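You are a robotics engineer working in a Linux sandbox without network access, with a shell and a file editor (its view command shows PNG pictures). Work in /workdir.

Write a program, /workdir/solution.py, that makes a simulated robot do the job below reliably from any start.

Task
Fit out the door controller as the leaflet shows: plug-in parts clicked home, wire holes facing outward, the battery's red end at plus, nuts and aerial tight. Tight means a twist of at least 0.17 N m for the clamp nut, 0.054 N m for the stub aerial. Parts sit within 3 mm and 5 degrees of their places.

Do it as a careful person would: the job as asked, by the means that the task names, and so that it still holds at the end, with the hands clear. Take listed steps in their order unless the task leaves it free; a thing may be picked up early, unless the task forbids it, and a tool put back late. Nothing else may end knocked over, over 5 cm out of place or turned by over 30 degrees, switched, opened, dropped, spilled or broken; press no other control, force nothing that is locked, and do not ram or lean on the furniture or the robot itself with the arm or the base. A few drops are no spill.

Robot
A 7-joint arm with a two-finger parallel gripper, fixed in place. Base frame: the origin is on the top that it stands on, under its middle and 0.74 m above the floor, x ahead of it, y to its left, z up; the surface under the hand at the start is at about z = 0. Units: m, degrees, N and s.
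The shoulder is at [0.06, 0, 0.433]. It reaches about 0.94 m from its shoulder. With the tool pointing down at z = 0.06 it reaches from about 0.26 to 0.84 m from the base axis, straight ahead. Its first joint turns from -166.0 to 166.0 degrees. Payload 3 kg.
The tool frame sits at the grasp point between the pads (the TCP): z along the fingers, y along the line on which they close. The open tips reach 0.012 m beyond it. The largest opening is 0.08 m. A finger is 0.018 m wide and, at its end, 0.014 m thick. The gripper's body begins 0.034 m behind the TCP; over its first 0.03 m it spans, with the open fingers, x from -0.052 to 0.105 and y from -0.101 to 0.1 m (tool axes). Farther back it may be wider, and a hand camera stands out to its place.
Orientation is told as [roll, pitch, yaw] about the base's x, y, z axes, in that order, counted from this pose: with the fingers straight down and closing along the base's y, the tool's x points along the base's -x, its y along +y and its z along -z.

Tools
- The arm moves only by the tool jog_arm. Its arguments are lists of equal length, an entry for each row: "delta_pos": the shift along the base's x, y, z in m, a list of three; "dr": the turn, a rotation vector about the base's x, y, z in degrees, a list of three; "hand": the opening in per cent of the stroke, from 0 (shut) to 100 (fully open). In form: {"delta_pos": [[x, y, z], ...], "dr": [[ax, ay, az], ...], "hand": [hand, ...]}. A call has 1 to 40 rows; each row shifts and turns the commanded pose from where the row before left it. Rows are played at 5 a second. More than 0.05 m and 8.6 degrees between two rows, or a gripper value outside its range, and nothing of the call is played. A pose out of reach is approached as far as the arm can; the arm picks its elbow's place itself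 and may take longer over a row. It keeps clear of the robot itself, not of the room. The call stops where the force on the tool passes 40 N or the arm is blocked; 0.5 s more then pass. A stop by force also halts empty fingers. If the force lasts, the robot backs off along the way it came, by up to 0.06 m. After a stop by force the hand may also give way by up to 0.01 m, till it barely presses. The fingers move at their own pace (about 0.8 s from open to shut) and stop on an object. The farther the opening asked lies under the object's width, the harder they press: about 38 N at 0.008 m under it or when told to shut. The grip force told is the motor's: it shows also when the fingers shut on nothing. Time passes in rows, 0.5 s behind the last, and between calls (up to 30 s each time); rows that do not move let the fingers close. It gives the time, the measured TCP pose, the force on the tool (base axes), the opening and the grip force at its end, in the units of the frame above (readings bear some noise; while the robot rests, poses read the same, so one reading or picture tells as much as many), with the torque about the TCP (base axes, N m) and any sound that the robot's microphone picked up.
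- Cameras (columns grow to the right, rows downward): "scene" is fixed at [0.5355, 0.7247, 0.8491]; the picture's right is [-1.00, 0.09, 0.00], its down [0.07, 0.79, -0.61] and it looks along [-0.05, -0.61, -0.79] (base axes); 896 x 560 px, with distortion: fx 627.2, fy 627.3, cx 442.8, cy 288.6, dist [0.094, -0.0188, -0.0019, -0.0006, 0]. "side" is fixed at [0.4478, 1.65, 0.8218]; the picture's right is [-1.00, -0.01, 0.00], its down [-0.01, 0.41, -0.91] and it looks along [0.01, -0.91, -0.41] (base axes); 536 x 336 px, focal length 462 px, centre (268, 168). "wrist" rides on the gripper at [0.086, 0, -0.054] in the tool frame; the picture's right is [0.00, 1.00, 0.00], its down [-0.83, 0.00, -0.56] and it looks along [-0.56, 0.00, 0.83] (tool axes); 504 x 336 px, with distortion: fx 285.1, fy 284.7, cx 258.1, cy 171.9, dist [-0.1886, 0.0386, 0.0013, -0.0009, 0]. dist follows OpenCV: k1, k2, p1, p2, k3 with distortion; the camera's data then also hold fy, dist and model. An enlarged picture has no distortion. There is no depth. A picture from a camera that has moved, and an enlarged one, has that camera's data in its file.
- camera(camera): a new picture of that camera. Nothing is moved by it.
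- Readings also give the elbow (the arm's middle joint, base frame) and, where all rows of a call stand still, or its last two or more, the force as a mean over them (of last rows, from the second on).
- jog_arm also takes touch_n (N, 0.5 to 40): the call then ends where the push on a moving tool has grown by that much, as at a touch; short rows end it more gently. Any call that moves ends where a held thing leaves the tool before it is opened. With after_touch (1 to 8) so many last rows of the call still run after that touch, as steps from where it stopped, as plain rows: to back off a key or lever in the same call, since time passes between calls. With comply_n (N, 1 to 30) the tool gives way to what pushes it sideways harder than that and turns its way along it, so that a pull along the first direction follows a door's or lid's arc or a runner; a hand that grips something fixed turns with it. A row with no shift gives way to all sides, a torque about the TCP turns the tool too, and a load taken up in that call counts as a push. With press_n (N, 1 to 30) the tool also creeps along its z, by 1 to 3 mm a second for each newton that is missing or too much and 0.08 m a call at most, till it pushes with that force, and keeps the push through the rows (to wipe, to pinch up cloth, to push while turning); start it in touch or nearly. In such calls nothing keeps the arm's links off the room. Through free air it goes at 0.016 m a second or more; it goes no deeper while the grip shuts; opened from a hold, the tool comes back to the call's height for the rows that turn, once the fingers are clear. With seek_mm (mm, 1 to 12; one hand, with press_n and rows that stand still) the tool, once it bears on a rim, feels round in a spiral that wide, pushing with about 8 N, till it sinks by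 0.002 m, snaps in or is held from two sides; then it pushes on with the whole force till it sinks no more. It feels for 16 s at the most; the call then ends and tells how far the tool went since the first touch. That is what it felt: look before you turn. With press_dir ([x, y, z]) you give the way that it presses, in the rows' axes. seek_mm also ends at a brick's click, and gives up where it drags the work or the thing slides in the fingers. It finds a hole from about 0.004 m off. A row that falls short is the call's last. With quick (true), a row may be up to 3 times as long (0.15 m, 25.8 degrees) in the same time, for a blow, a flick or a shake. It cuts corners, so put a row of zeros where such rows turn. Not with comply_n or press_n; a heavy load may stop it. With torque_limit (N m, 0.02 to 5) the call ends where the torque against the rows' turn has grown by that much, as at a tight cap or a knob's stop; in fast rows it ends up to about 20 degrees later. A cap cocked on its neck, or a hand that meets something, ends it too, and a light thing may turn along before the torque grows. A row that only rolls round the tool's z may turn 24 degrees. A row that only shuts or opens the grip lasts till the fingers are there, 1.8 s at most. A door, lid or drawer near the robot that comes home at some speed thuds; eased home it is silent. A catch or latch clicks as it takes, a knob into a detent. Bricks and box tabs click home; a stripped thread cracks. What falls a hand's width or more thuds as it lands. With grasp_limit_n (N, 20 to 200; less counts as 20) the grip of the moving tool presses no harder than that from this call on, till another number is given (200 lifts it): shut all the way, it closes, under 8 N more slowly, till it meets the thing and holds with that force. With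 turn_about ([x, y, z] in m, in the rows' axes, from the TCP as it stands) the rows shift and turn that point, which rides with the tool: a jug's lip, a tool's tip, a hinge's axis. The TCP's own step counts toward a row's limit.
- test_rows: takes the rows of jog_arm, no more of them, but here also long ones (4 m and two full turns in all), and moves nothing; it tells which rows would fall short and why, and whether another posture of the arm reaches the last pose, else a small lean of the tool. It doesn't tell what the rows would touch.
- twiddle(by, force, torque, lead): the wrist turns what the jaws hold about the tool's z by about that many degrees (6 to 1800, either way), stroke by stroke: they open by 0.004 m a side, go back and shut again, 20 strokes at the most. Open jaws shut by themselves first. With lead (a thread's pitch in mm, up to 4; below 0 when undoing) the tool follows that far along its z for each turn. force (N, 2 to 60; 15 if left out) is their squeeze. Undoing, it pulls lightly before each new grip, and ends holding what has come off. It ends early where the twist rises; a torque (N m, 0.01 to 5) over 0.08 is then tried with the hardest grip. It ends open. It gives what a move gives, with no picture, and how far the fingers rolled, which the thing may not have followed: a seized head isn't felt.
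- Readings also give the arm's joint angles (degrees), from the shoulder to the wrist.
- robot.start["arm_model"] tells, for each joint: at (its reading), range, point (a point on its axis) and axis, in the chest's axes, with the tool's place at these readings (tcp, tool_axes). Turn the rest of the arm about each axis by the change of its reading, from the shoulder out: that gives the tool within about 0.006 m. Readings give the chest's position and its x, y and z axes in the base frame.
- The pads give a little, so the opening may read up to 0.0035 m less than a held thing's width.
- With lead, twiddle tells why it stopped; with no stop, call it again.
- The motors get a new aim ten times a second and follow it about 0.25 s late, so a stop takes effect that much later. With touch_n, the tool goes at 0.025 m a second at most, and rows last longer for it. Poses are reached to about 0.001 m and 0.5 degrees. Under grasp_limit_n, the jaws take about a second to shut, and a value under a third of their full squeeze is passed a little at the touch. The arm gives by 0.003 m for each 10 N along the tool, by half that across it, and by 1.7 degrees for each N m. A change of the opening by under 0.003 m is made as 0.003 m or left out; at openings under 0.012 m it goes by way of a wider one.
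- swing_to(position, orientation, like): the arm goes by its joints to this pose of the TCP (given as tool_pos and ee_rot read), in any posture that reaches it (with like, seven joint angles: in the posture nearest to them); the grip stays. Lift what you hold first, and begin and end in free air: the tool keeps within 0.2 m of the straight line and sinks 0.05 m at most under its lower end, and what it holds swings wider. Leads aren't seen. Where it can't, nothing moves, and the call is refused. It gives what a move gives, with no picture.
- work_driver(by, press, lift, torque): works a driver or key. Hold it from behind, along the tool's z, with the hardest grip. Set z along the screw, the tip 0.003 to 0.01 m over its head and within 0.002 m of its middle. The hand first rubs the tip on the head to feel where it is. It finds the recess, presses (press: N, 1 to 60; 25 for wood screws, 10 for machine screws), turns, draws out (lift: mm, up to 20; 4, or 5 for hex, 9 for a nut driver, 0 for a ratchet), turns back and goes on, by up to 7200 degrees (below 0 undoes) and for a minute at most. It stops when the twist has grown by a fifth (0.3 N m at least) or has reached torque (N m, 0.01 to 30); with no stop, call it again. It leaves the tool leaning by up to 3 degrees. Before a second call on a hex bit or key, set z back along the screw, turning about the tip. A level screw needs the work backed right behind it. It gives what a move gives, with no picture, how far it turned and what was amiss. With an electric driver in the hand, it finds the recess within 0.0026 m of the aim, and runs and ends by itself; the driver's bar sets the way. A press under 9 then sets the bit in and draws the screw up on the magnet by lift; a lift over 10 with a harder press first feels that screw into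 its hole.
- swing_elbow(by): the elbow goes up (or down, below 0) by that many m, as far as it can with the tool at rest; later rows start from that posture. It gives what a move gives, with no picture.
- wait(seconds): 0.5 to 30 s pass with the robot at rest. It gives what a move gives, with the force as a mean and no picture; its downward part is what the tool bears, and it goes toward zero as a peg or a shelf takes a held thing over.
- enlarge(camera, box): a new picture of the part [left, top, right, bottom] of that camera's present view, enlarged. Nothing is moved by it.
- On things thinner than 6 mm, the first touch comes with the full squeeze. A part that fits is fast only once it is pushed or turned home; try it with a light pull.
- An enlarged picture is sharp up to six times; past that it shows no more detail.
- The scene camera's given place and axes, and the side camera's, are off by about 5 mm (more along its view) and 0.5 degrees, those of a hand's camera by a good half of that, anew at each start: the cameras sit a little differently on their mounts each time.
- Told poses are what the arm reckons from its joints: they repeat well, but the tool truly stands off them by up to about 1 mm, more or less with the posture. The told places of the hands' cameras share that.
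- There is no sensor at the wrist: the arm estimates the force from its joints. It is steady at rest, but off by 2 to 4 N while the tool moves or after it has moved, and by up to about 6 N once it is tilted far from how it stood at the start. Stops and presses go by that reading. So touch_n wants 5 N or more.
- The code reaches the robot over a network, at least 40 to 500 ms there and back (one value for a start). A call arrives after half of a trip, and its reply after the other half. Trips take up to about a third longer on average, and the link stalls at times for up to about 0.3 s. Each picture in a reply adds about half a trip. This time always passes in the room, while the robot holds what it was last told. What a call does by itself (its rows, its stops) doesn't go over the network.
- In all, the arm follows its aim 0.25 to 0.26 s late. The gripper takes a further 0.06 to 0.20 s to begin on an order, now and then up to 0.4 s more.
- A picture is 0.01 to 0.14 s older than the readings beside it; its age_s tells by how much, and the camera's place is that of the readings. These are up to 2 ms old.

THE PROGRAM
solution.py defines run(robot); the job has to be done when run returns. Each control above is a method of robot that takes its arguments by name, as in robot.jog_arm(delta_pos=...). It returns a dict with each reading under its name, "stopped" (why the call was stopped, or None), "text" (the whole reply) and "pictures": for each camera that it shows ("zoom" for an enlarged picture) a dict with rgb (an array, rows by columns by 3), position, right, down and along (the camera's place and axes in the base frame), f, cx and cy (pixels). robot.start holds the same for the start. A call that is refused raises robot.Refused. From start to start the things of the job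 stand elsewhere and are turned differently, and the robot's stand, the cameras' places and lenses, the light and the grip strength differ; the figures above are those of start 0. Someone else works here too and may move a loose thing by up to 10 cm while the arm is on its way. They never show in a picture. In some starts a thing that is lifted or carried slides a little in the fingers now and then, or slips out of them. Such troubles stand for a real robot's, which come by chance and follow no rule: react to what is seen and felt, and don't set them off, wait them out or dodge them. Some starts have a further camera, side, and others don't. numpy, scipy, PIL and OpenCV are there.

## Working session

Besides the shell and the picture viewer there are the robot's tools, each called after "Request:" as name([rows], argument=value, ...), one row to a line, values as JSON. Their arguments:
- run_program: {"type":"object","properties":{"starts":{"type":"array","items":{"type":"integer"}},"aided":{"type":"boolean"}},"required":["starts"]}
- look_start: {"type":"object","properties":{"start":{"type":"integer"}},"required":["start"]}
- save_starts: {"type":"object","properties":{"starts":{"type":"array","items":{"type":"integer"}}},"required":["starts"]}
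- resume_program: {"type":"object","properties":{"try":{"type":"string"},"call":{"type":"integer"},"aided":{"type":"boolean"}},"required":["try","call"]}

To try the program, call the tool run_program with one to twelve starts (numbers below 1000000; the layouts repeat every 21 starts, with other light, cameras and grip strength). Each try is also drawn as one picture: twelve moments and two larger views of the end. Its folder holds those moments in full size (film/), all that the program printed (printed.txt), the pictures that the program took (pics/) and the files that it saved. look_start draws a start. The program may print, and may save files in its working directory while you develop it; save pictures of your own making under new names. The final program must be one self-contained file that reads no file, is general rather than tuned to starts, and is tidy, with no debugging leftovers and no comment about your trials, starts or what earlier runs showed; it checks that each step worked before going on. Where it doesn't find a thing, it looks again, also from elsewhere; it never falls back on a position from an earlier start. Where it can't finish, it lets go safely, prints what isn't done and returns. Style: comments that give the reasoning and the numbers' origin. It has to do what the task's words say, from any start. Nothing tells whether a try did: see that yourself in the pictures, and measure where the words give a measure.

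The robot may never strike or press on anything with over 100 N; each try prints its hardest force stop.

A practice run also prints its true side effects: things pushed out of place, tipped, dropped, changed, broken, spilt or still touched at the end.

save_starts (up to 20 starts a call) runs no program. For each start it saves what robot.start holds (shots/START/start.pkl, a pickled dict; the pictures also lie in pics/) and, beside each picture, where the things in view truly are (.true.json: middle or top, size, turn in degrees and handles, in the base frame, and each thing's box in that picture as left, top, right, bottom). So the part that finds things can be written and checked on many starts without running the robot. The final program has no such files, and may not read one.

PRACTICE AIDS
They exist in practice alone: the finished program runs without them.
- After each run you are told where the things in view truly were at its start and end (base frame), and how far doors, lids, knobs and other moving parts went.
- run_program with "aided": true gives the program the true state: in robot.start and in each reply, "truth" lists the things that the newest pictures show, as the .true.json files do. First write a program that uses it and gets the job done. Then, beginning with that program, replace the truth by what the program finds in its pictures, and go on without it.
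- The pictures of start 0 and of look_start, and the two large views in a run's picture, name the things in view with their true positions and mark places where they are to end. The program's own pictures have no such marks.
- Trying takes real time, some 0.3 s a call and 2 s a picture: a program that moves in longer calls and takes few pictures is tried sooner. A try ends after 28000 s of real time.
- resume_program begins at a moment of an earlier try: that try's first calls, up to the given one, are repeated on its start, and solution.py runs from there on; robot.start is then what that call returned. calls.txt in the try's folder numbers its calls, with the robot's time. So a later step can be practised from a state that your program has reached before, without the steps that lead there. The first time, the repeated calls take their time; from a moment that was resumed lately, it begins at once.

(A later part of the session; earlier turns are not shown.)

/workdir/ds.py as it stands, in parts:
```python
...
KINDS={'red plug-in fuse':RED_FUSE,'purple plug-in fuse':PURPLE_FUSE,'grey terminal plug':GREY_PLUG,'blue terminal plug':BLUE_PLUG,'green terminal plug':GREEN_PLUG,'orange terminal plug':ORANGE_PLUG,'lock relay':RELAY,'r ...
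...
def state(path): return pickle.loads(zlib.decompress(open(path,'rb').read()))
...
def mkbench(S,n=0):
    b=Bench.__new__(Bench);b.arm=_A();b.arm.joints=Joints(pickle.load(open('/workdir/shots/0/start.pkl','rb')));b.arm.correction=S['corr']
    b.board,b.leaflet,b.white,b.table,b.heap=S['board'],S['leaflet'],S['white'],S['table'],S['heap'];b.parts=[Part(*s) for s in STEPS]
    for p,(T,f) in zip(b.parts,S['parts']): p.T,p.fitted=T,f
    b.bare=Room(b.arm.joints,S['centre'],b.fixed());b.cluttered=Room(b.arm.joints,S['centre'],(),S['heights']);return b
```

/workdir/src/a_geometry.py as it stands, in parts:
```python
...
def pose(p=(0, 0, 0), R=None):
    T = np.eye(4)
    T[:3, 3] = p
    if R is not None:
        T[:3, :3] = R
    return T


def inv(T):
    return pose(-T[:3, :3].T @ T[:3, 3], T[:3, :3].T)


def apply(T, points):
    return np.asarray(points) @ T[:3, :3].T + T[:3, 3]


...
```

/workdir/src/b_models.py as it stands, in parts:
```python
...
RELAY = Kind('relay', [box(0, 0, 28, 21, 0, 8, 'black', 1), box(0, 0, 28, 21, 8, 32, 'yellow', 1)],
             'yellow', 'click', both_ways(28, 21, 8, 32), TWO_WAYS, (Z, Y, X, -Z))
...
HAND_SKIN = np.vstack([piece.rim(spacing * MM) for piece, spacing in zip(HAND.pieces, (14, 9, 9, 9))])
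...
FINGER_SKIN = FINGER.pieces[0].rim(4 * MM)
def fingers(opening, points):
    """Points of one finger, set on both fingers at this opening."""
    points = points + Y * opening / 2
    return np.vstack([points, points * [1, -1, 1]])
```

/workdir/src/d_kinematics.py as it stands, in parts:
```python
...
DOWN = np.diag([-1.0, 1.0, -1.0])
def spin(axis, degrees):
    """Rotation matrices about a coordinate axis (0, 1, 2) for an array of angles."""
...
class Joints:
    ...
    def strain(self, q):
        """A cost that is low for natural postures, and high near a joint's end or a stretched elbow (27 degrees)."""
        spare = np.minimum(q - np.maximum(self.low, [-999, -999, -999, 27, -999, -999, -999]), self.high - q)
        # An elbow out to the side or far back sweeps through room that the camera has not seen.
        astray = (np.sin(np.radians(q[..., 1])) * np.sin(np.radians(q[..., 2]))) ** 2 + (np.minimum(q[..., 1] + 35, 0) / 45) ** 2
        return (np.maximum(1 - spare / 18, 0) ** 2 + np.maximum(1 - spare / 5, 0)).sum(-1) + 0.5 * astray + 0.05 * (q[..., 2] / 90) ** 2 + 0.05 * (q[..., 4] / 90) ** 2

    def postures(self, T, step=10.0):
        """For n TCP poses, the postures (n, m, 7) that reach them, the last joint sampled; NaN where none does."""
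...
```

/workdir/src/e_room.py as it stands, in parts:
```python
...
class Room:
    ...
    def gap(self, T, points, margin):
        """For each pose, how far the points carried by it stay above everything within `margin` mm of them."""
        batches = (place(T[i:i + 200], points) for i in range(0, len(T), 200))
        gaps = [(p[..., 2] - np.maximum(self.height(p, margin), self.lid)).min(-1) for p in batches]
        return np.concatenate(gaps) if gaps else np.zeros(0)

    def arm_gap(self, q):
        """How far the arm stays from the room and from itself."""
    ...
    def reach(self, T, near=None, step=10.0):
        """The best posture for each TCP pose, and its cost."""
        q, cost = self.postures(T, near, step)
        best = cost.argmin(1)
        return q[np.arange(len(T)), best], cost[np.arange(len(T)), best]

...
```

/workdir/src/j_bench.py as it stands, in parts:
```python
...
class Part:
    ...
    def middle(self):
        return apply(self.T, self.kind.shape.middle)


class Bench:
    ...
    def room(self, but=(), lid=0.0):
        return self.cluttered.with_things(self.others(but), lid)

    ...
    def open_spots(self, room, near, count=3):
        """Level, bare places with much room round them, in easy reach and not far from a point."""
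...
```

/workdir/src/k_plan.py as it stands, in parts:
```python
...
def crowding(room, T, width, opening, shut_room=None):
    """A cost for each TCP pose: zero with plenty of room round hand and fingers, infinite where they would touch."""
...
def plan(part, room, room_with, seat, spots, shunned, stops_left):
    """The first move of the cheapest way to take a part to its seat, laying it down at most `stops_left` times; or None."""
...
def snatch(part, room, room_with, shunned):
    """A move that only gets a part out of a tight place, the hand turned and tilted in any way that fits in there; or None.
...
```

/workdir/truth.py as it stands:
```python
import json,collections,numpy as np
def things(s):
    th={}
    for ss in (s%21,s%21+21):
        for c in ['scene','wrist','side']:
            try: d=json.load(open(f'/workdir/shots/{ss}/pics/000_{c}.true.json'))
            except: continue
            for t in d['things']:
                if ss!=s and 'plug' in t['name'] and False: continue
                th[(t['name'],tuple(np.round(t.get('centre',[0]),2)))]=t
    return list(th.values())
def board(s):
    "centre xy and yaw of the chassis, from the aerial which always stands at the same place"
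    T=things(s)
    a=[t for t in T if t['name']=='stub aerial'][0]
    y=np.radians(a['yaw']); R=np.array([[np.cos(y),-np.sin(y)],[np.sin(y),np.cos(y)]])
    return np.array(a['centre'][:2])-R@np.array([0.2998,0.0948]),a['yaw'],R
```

View /workdir/v/m1.png

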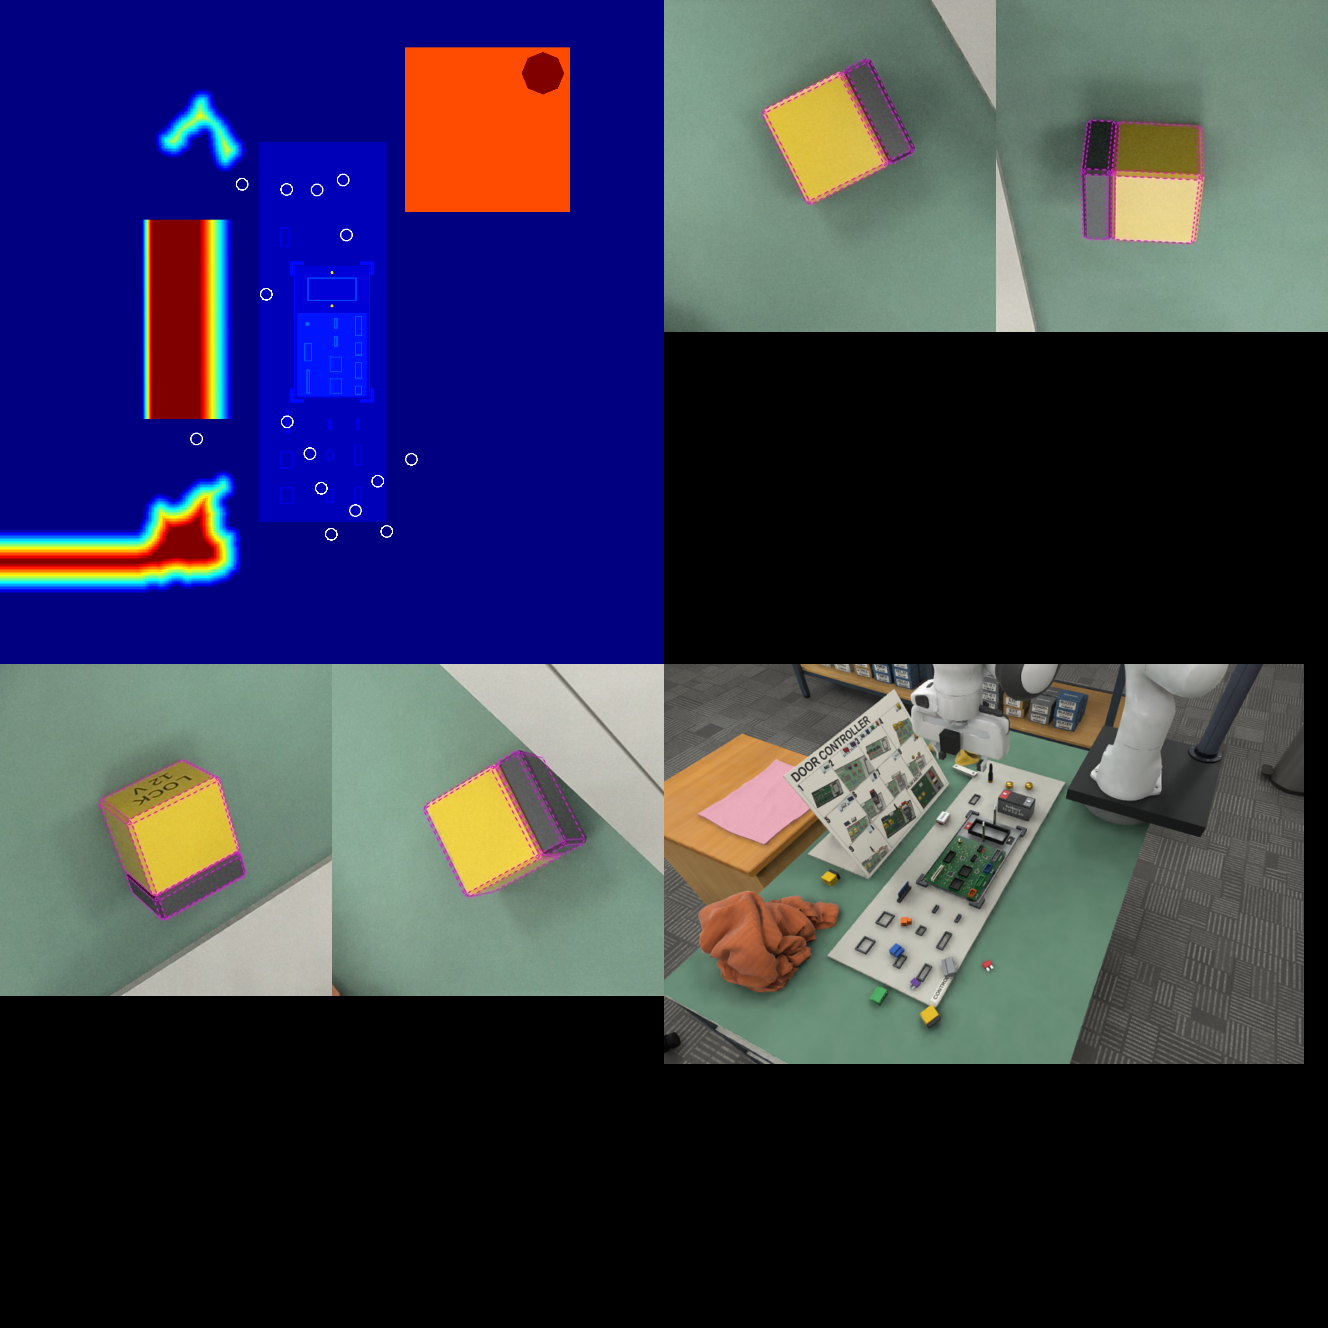

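```bash
cd /workdir && cat src/d_kinematics.py | sed -n 1,103p; cat dv.py | head -12; cat > t27.py <<'E'
from ds import *
S=state('runs/014_start15/stock.pkz');b=mkbench(S)
part=[p for p in b.parts if p.kind is RELAY and p.middle[1]<-.5][0];room=b.room([part])
print(part.middle,b.leaflet[:3,3],np.degrees(np.arctan2(b.leaflet[1,0],b.leaflet[0,0])))
for lean in (0,10,15,20,25,30,40,45,50,55,60,-15,-25,-30):
    row=''
    for yaw in range(0,360,10):
        R=spin(2,yaw)@spin(1,lean)@DOWN;T=pose(part.middle+Z*.011,R)[None]
        c=crowding(room,T,.028,.036)[0];q=b.arm.joints.postures(T,5.)[0];ok=np.isfinite(q).all(-1)
        st=b.arm.joints.strain(q[ok]) if ok.any() else []
        g=room.arm_gap(q[ok]).max() if ok.any() else None
        row+=('.' if g is None else 'a' if g<.008 else 's' if not np.isfinite(st).any() else 'K')+('x' if not np.isfinite(c) else '+')+' '
    print(f'{lean:4}',row)
E
OMP_NUM_THREADS=1 python3 t27.py
```

```text
# ---------------------------------------------------------------- the arm's joints

# Link lengths of the arm (a Franka Panda), as the joint axes in robot.start["arm_model"] give them.
UPPER_ARM, FOREARM, ELBOW_OFFSET, WRIST_OFFSET, WRIST_TO_TCP = 0.316, 0.384, 0.0825, 0.088, 0.207
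BALL = 0.06
DOWN = np.diag([-1.0, 1.0, -1.0])


def spin(axis, degrees):
    """Rotation matrices about a coordinate axis (0, 1, 2) for an array of angles."""
    c, s = np.cos(np.radians(degrees)), np.sin(np.radians(degrees))
    R = np.zeros(np.shape(degrees) + (3, 3))
    i, j = (axis + 1) % 3, (axis + 2) % 3
    R[..., axis, axis], R[..., i, i], R[..., j, j], R[..., j, i], R[..., i, j] = 1, c, c, s, -s
    return R


class Joints:
    """Forward and inverse kinematics for arrays of postures (degrees, as the robot tells them)."""

    def __init__(self, start):
        model = start['arm_model']
        self.low, self.high = np.array(model['range'], float).T
        self.shoulder = np.add(start['chest position'], model['point'][1])

    def chain(self, q):
        """The TCP pose, and the centres of balls that cover the arm from the elbow (first five) to the flange."""
        q = np.moveaxis(np.asarray(q, float), -1, 0)
        upper = spin(2, q[0]) @ spin(1, q[1]) @ spin(2, q[2])
        elbow = self.shoulder + upper @ [ELBOW_OFFSET, 0, UPPER_ARM]
        lower = upper @ spin(1, q[3])
        wrist = elbow + lower @ [-ELBOW_OFFSET, 0, FOREARM]
        fore = lower @ spin(2, q[4])
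        last = fore @ spin(1, q[5])
        T = np.zeros(q.shape[1:] + (4, 4))
        T[..., :3, :3] = last @ spin(2, q[6])
        T[..., :3, 3] = wrist + last @ [-WRIST_OFFSET, 0, WRIST_TO_TCP]
        T[..., 3, 3] = 1
        balls = [elbow + lower @ d for d in ([0, 0.05, 0], [0, -0.05, 0], [-ELBOW_OFFSET, 0, 0.09], [-ELBOW_OFFSET, 0, 0.17])]
        balls += [wrist + fore @ d for d in ([0, 0.05, -0.11], [0, 0.07, 0], [0, 0, 0])]
        balls += [T[..., :3, 3] - d * T[..., :3, 2] for d in (0.235, 0.17)]
        return T, np.stack(balls, -2)

    def self_gap(self, q, T, balls):
        """How far wrist and hand stay from the robot's own column and shoulder, and the hand from the forearm."""
        hand = place(T, HAND_OUTLINE)
        points = np.concatenate([hand, balls[..., 4:, :]], -2) - self.shoulder
        radius = np.r_[np.zeros(len(HAND_OUTLINE)), np.full(balls.shape[-2] - 4, BALL)]
        # The column is 0.06 m in radius and widens to its foot; the shoulder sticks out 0.13 m to both sides.
        column = np.linalg.norm(points - Z * points[..., 2:].clip(-0.4, 0), axis=-1) - np.interp(points[..., 2], [-0.31, -0.18], [0.085, 0.062])
        axis = spin(2, q[..., 0])[..., None, :, 1]
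        centre = axis * (points * axis).sum(-1, keepdims=True).clip(-0.07, 0.07) + Z * points[..., 2:].clip(-0.04, 0)
        shoulder = np.linalg.norm(points - centre, axis=-1) - BALL
        forearm = np.linalg.norm(hand[..., None, :] - balls[..., None, 2:6, :], axis=-1) - BALL
        return np.minimum((np.minimum(column, shoulder) - radius).min(-1), forearm.min((-1, -2)))

    def legs(self, q0, q1):
        """Postures that cut the even run of the joints from q0 to q1 into pieces which swing_to takes directly."""
        share = np.linspace(0, 1, 17)[:, None]
        p = self.chain(q0 + share * (q1 - q0))[0][:, :3, 3]
        # It allows the tool 0.2 m off the straight line, and 0.05 m under its lower end.
        off_line = np.linalg.norm(p - p[0] - share * (p[-1] - p[0]), axis=1).max()
        if off_line < 0.14 and p[:, 2].min() > min(p[0, 2], p[-1, 2]) - 0.03 and np.abs(q1 - q0).max() < 130:
            return [q1]
        return self.legs(q0, (q0 + q1) / 2) + self.legs((q0 + q1) / 2, q1)

    def strain(self, q):
        """A cost that is low for natural postures, and high near a joint's end or a stretched elbow (27 degrees)."""
        spare = np.minimum(q - np.maximum(self.low, [-999, -999, -999, 27, -999, -999, -999]), self.high - q)
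        # An elbow out to the side or far back sweeps through room that the camera has not seen.
        astray = (np.sin(np.radians(q[..., 1])) * np.sin(np.radians(q[..., 2]))) ** 2 + (np.minimum(q[..., 1] + 35, 0) / 45) ** 2
        return (np.maximum(1 - spare / 18, 0) ** 2 + np.maximum(1 - spare / 5, 0)).sum(-1) + 0.5 * astray + 0.05 * (q[..., 2] / 90) ** 2 + 0.05 * (q[..., 4] / 90) ** 2

    def postures(self, T, step=10.0):
        """For n TCP poses, the postures (n, m, 7) that reach them, the last joint sampled; NaN where none does."""
        q7 = np.arange(self.low[6] + 4, self.high[6], step)
        last = T[:, None, :3, :3] @ spin(2, -q7)
        to_wrist = T[:, None, :3, 3] - last @ [-WRIST_OFFSET, 0, WRIST_TO_TCP] - self.shoulder
        a, b = np.hypot(UPPER_ARM, ELBOW_OFFSET), np.hypot(FOREARM, ELBOW_OFFSET)
        with np.errstate(invalid='ignore', divide='ignore'):
            # The elbow's angle follows from the distance between shoulder and wrist centre.
            q4 = (np.arccos(((to_wrist ** 2).sum(-1) - a * a - b * b) / (2 * a * b))
                  + np.arctan2(ELBOW_OFFSET, UPPER_ARM) + np.arctan2(ELBOW_OFFSET, FOREARM))
            # That same line, in the forearm's axes and in those of the last link, gives joints 5 and 6.
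            u = ELBOW_OFFSET * (np.cos(q4) - 1) - UPPER_ARM * np.sin(q4)
            w = ELBOW_OFFSET * np.sin(q4) + UPPER_ARM * np.cos(q4) + FOREARM
            seen = np.einsum('nmij,nmi->nmj', last, to_wrist)
            q5 = np.arcsin(-seen[..., 1] / u)
            q5 = np.concatenate([q5, np.where(q5 > 0, np.pi, -np.pi) - q5], 1)
            q4, u, w, seen, last = (np.concatenate([v, v], 1) for v in (q4, u, w, seen, last))
            q6 = np.arctan2(u * np.cos(q5), w) - np.arctan2(seen[..., 0], seen[..., 2])
            q4, q5, q6 = np.degrees([q4, q5, (q6 + np.pi / 2) % (2 * np.pi) - np.pi / 2])
            upper = last @ spin(1, -q6) @ spin(2, -q5) @ spin(1, -q4)
            q1, q2, q3 = np.degrees([np.arctan2(upper[..., 1, 2], upper[..., 0, 2]), np.arccos(upper[..., 2, 2]),
                                     np.arctan2(upper[..., 2, 1], -upper[..., 2, 0])])
            q = np.stack([q1, q2, q3, q4, q5, q6, np.broadcast_to(np.tile(q7, 2), q1.shape)], -1)
            # The shoulder reaches the same pose bent the other way.
            other = q * [1, -1, 1, 1, 1, 1, 1] - 180 * np.sign(q) * [1, 0, 1, 0, 0, 0, 0]
            q = np.concatenate([q, other], 1)
            q[~((q > self.low) & (q < self.high)).all(-1)] = np.nan
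        return q
"dev helpers: load the sources, views from logs, overlays"
import glob,pickle,os,time
for _f in sorted(glob.glob('/workdir/src/*.py')): exec(compile(open(_f).read(),_f,'exec'))
from mont import mont
def campose(pic):
    U,_,V=np.linalg.svd(np.array([pic['right'],pic['down'],pic['along']]).T); return pose(pic['position'],U@V)
def mkview(pic,corr=np.eye(4),off=0.5):
    return View(pic['rgb'],pic['f'],[pic['cx']-off,pic['cy']-off],campose(pic)@corr)
def overlay(view,items,k=2,edges=False,gamma=0.7,crop=None):
    im=(255*(view.rgb/255.)**gamma).astype(np.uint8)[:,:,::-1]
    im=cv2.resize(im,None,fx=k,fy=k,interpolation=cv2.INTER_CUBIC)
    f=lambda p:tuple(np.round(((p+0.5)*k-0.5)*16).astype(int).tolist())
[ 0.62574417 -0.57061721  0.00941564] [ 3.73535079e-01 -4.92777101e-01 -2.26515127e-04] -179.92913943353292
   0 .x .x .x .x .x .x .x .x .x .x .x .x .x .x .x .x .x .x .x .x .x .x .x .x .x .x .x .x .x .x .x .x .x .x .x .x 
  10 .x .x .x .x .x .x .x .x .x .x .x ax ax ax ax ax .x .x .x .x .x .x .x .x .x .x .x .x .x .x .x .x .x .x .x .x 
  15 .x .x .x .x .x .x .x .x .x ax ax ax ax ax ax ax ax .x ax .x .x .x .x .x .x .x .x .x .x .x .x .x .x .x .x .x 
  20 .x .x .x .x .x .x .x .x Kx ax ax ax ax ax ax ax ax ax ax ax .x .x .x .x .x .x .x .x .x .x .x .x .x .x .x .x 
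  25 .x .x .x .x .x .x .x .x Kx Kx Kx ax ax ax ax ax ax ax ax ax .x .x .x .x .x .x .x .x .x .x .x .x .x .x .x .x 
  30 .x .x .x .x .x .x .x .x Kx Kx Kx Kx ax ax ax ax ax ax ax ax .x .x .x .x .x .x .x .x .x .x .x .x .x .x .x .x 
  40 .x .x .x .x .x .x .x Kx Kx Kx Kx Kx ax ax ax ax ax ax ax ax .x .x .x .x .x .x .x .x .x .x .x .x .x .x .x .x 
  45 .+ .+ .x .+ .x .x .x .x Kx Kx Kx Kx Kx ax ax ax ax ax ax ax .x .x .x .x .x .x .x .x .x .x .x .x .x .x .x .+ 
  50 .x .x .x .x .x .x .x .x Kx Kx Kx Kx Kx ax ax ax ax ax ax ax .x .x .x .x .x .x .x .x .x .x .x .x .x .x .x .x 
  55 .x .x .x .x .x .x .x .x Kx Kx Kx Kx Kx Kx ax ax ax ax ax ax .x .x .x .x .x .x .x .x .x .x .x .x .x .x .x .x 
  60 .x .x .x .x .x .x .x .x Kx Kx Kx Kx Kx ax ax ax ax ax ax ax .x .x .x .x .x .x .x .x .x .x .x .x .x .x .x .x 
 -15 ax .x .x .x .x .x .x .x .x .x .x .x .x .x .x .x .x .x .x .x .x .x .x .x .x .x .x ax ax ax ax ax ax ax ax ax 
 -25 ax ax .x .x .x .x .x .x .x .x .x .x .x .x .x .x .+ .x .x .x .x .x .x .x .x .x Kx Kx Kx ax ax ax ax ax ax ax 
 -30 ax ax .x .x .x .x .x .x .x .x .x .x .x .x .x .x .x .x .x .x .x .x .x .x .x .x Kx Kx Kx Kx ax ax ax ax ax ax 
```

```bash
cd /workdir && ls runs/012_start3 | grep -v '^d[0-9]' | head; cat x_stock.py; cat > t28.py <<'E'
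from ds import *
import sys
for d in sys.argv[1:]:
    S=state(d+'/stock.pkz');b=mkbench(S);out=[]
    for part in b.parts:
        if part.T is None: out.append(part.kind.name+' MISSING');continue
        room,rw,seat=b.room([part]),b.room(),b.board@part.seat;t=time.time()
        m=plan(part,room,rw,seat,b.open_spots(room,seat[:3,3]),[],3)
        if m is None:
            m=snatch(part,room,rw,[]);out.append(f"{part.kind.name} {'snatch' if m else 'NONE'} {(apply(inv(b.board),part.middle)*1e3).round()} {time.time()-t:.0f}s")
        part.T=seat
    print(d,out,flush=True)
E
export OMP_NUM_THREADS=1; (python3 t28.py runs/012_start* > tmp/a.txt &  python3 t28.py runs/014_start* > tmp/b.txt; wait); cat tmp/a.txt tmp/b.txt
```

```text
cal.pkl
calls.txt
film
film.png
out.txt
pics
printed.txt
solution.py
stock.pkz
texts.txt
def run(robot):
    Job(Arm(_Robot(robot))).bench.take_stock()
runs/012_start10 ['red fuse MISSING', 'battery clamp snatch [ 80. 115.  13.] 3s']
runs/012_start11 ['purple fuse snatch [-406.   81.    7.] 3s', 'relay snatch [-365.  176.   14.] 4s']
runs/012_start13 ['purple fuse snatch [-228.  167.    4.] 4s']
runs/012_start14 ['blue plug snatch [-412.   29.   11.] 5s', 'relay snatch [-244.  199.   10.] 6s']
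runs/012_start3 ['blue plug snatch [-409.   17.   11.] 5s']
runs/012_start4 ['red fuse snatch [-253.  212.    4.] 5s']
runs/012_start6 []
runs/012_start7 ['relay snatch [-71. 147.  19.] 6s']
runs/012_start9 ['blue plug snatch [-410.   -7.   12.] 5s']
runs/014_start1 ['purple fuse snatch [-400.    9.   12.] 6s', 'battery clamp snatch [375. 122.  12.] 4s']
runs/014_start15 ['green plug snatch [-427.    1.    9.] 6s', 'relay NONE [-225.  286.   10.] 8s']
runs/014_start16 []
runs/014_start17 []
runs/014_start18 ['grey plug snatch [-299.  -65.   16.] 3s', 'battery clamp NONE [-345. -104.    2.] 2s']
runs/014_start2 ['red fuse NONE [-490.    6.    2.] 4s', 'purple fuse snatch [-194.  135.   10.] 4s']
runs/014_start5 ['purple fuse snatch [-317.  101.   11.] 4s', 'green plug snatch [-407.  -29.   14.] 5s', 'battery clamp snatch [315. -64.  13.] 2s']
runs/014_start8 ['red fuse snatch [-370. -101.   11.] 4s', 'clamp nut snatch [412. -45.   9.] 5s']
```

```bash
cd /workdir && cat truth.py; python3 - <<'E'
from ds import *
import truth
for n in range(21):
    th=truth.things(n);B=truth.board(n)
    if n==0: print(type(th),B,[t['name'] for t in th])
    break
E
```

```text
import json,collections,numpy as np
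def things(s):
    th={}
    for ss in (s%21,s%21+21):
        for c in ['scene','wrist','side']:
            try: d=json.load(open(f'/workdir/shots/{ss}/pics/000_{c}.true.json'))
            except: continue
            for t in d['things']:
                if ss!=s and 'plug' in t['name'] and False: continue
                th[(t['name'],tuple(np.round(t.get('centre',[0]),2)))]=t
    return list(th.values())
def board(s):
    "centre xy and yaw of the chassis, from the aerial which always stands at the same place"
    T=things(s)
    a=[t for t in T if t['name']=='stub aerial'][0]
    y=np.radians(a['yaw']); R=np.array([[np.cos(y),-np.sin(y)],[np.sin(y),np.cos(y)]])
    return np.array(a['centre'][:2])-R@np.array([0.2998,0.0948]),a['yaw'],R
<class 'list'> (array([0.44895689, 0.04602434]), -135.0, array([[-0.70710678,  0.70710678],
       [-0.70710678, -0.70710678]])) ['standby battery', 'battery clamp', 'orange terminal plug', 'green terminal plug', 'blue terminal plug', 'grey terminal plug', 'lock relay', 'lock relay', 'purple plug-in fuse', 'red plug-in fuse', 'speech card', 'radio module', 'clamp nut', 'clamp nut', 'stub aerial', 'controller chassis']
```

```bash
cd /workdir && python3 - <<'E'
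from ds import *
import truth
im=np.full((700,1200,3),255,np.uint8);f=lambda x,y:(int(600+x),int(420-y))
cv2.rectangle(im,f(-400,155),f(400,-115),(0,0,0),1);cv2.rectangle(im,f(-210,190),f(210,383),(0,0,255),1);cv2.rectangle(im,f(-140,80),f(140,-80),(0,150,0),1)
for n in range(21):
    th=truth.things(n);c,yaw,R=truth.board(n);s=''
    for t in th:
        if t['name'] not in KINDS: continue
        p=R.T@(np.array(t['centre'][:2])-c)*1e3;r=np.hypot(t['centre'][0]-.06,t['centre'][1])
        cv2.putText(im,t['name'].split()[-1][0]+str(n),f(*p),0,.35,(255,0,0) if r<.76 else (0,0,255),1)
        if p[1]>130 and -330<p[0]<330 or r>.76 or r<.22: s+=f" | {t['name'][:12]} {p.round()} r{r:.2f} t{t.get('tilt')}"
    print(n,(R.T@(np.array([.06,0])-c)*1e3).round(),s)
cv2.imwrite('v/m1.png',im)
E
```

```text
0 [ 308. -242.]  | battery clam [ 105. -267.] r0.20 t0 | blue termina [-419.   28.] r0.78 t180 | lock relay [-400.   93.] r0.78 t90 | lock relay [-301.  193.] r0.75 t90
1 [-308. -242.]  | battery clam [375. 122.] r0.77 t0 | grey termina [-276.  -91.] r0.15 t90 | lock relay [-260.  134.] r0.38 t90 | lock relay [-202.  142.] r0.40 t90
2 [ 290. -285.]  | purple plug- [-195.  134.] r0.64 t90 | red plug-in  [-489.    5.] r0.83 t90 | radio module [255. 164.] r0.45 t22
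3 [-108. -242.]  | lock relay [-276.  144.] r0.42 t90 | red plug-in  [ 76. 130.] r0.42 t90
4 [ 308. -242.]  | battery clam [326. 146.] r0.39 t0 | purple plug- [-132.  151.] r0.59 t90 | red plug-in  [-253.  212.] r0.72 t90
5 [ 350. -225.]  | battery clam [315. -65.] r0.16 t0 | green termin [-407.  -29.] r0.78 t73 | lock relay [-369.   60.] r0.77 t90 | red plug-in  [-386.   18.] r0.78 t90 | radio module [224. 134.] r0.38 t0 | clamp nut [362. -15.] r0.21 t0
6 [  50. -225.]  | purple plug- [-151.  146.] r0.42 t90
7 [   8. -242.]  | lock relay [-71. 147.] r0.40 t90 | purple plug- [-140.  173.] r0.44 t90 | red plug-in  [ 98. 130.] r0.38 t90 | radio module [173. 144.] r0.42 t0
8 [ 340. -235.]  | blue termina [-409.   39.] r0.80 t119 | radio module [ 146. -210.] r0.20 t0 | clamp nut [412. -44.] r0.20 t84 | blue termina [-409.   40.] r0.80 t119
9 [ -50. -225.]  | battery clam [ 144. -180.] r0.20 t0
10 [ -50. -225.]  | red plug-in  [-325.  206.] r0.51 t89
11 [   8. -242.] 
12 [ 357. -193.]  | blue termina [-395.   39.] r0.79 t90 | lock relay [-458.  -85.] r0.82 t90 | lock relay [-242.  163.] r0.70 t112 | purple plug- [-196.  158.] r0.65 t115 | red plug-in  [-285.  153.] r0.73 t90 | radio module [ 86. 141.] r0.43 t0 | clamp nut [289.   5.] r0.21 t0
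13 [   8. -242.]  | purple plug- [-226.  168.] r0.47 t90 | radio module [324. 204.] r0.55 t0
14 [ 357. -242.]  | battery clam [314. -65.] r0.18 t0 | green termin [-435. -102.] r0.80 t90 | blue termina [-412.   28.] r0.82 t90 | lock relay [-245.  199.] r0.75 t90 | purple plug- [-348.  140.] r0.80 t90
15 [ 340. -285.]  | battery clam [311. 189.] r0.47 t5 | green termin [-427.    2.] r0.82 t90 | lock relay [-420. -115.] r0.78 t75 | lock relay [-225.  286.] r0.80 t90 | radio module [ 80. 138.] r0.50 t0
16 [  50. -225.]  | purple plug- [-230.  146.] r0.46 t90
17 [ 340. -285.]  | blue termina [-373.   34.] r0.78 t90 | lock relay [-97. 141.] r0.61 t90 | purple plug- [-184.  140.] r0.67 t90 | red plug-in  [-349.   63.] r0.77 t90
18 [-250. -225.]  | grey termina [-298.  -66.] r0.17 t90 | red plug-in  [-82. 132.] r0.39 t90
19 [ 350. -225.]  | battery clam [299. -71.] r0.16 t0 | lock relay [-383.  111.] r0.81 t90 | red plug-in  [-215.  255.] r0.74 t90 | radio module [228. 147.] r0.39 t0
20 [ 340. -285.]  | battery clam [286. 173.] r0.46 t10 | blue termina [-376.   49.] r0.79 t90 | purple plug- [-282.  189.] r0.78 t90 | red plug-in  [-400.   90.] r0.83 t90
```

```bash
cd /workdir && cat > t29.py <<'E'
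from ds import *
S=state('runs/014_start15/stock.pkz');b=mkbench(S)
part=[p for p in b.parts if p.kind is RELAY and p.middle[1]<-.5][0];room=b.room([part])
print(part.T[:3,:3].round(2))
res=[]
for lean,roll in itertools.product((-30,-20,-10,0,10,20,30,40,45,50,55,60,65),(-30,-20,-10,0,10,20,30)):
    Rs=np.array([spin(2,yaw)@spin(1,lean)@spin(0,roll)@DOWN for yaw in range(0,360,5)])
    T=np.tile(pose(part.middle+Z*.012),(len(Rs),1,1));T[:,:3,:3]=Rs
    ok=np.isfinite(room.reach(T)[1])
    for k in np.flatnonzero(ok):
        R=Rs[k];off=np.array(list(itertools.product((-.012,-.006,0,.006,.012),(-.02,-.01,0,.01,.02),(-.006,-.012,-.018))))
        H=np.tile(pose(R=R),(len(off),1,1));H[:,:3,3]=part.middle+off@R.T
        g=room.gap(H,HAND_SKIN,3);f=room.gap(H,fingers(.08,FINGER_SKIN),1);i=np.flatnonzero((g>.002)&(f>.0007))
        if len(i):
            c=room.reach(H[i])[1]
            for j in np.flatnonzero(np.isfinite(c)): res.append((5*k,lean,roll,*(off[i[j]]*1e3),g[i[j]]*1e3,c[j],H[i[j],2,3]*1e3))
res=np.array(res);np.set_printoptions(precision=1,suppress=True,linewidth=150);print(len(res));
for key in np.unique(res[:,:3],axis=0):
    r=res[(res[:,:3]==key).all(1)];print(key,len(r),r[np.argmin(r[:,-1])][3:])
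E
OMP_NUM_THREADS=1 python3 t29.py | head -60
```

```text
[[ 0.06 -0.01  1.  ]
 [ 1.    0.01 -0.06]
 [-0.01  1.    0.01]]
0Traceback (most recent call last):
  File "/workdir/t29.py", line 18, in <module>
    for key in np.unique(res[:,:3],axis=0):
                         ~~~^^^^^^
IndexError: too many indices for array: array is 1-dimensional, but 2 were indexed
```

```bash
cd /workdir && ls && wc -l src/*
```

```text
ba.py
bak
dbg.py
devlib.py
ds.py
dv.py
e1.py
e2.py
e3.py
e4.py
fake.py
fk.py
fk.sh
lg.py
mk.sh
mont.py
ortho.py
pics
runs
shots
snap.sh
solution.py
src
start0
t1.py
t10.py
t11.py
t12.py
t13.py
t14.py
t15.py
t16.py
t17.py
t18.py
t19.py
t2.py
t20.py
t21.py
t22.py
t23.py
t24.py
t25.py
t26.py
t27.py
t28.py
t29.py
t3.py
t4.py
t5.py
t6.py
t7.py
t8.py
t9.py
tmp
truth.py
v
x_first.py
x_stock.py
   197 src/a_geometry.py
   145 src/b_models.py
   135 src/c_vision.py
   103 src/d_kinematics.py
   176 src/e_room.py
   176 src/f_arm.py
   120 src/g_board.py
   219 src/h_parts.py
   101 src/i_table.py
   205 src/j_bench.py
   232 src/k_plan.py
   378 src/m_job.py
  2187 total
```

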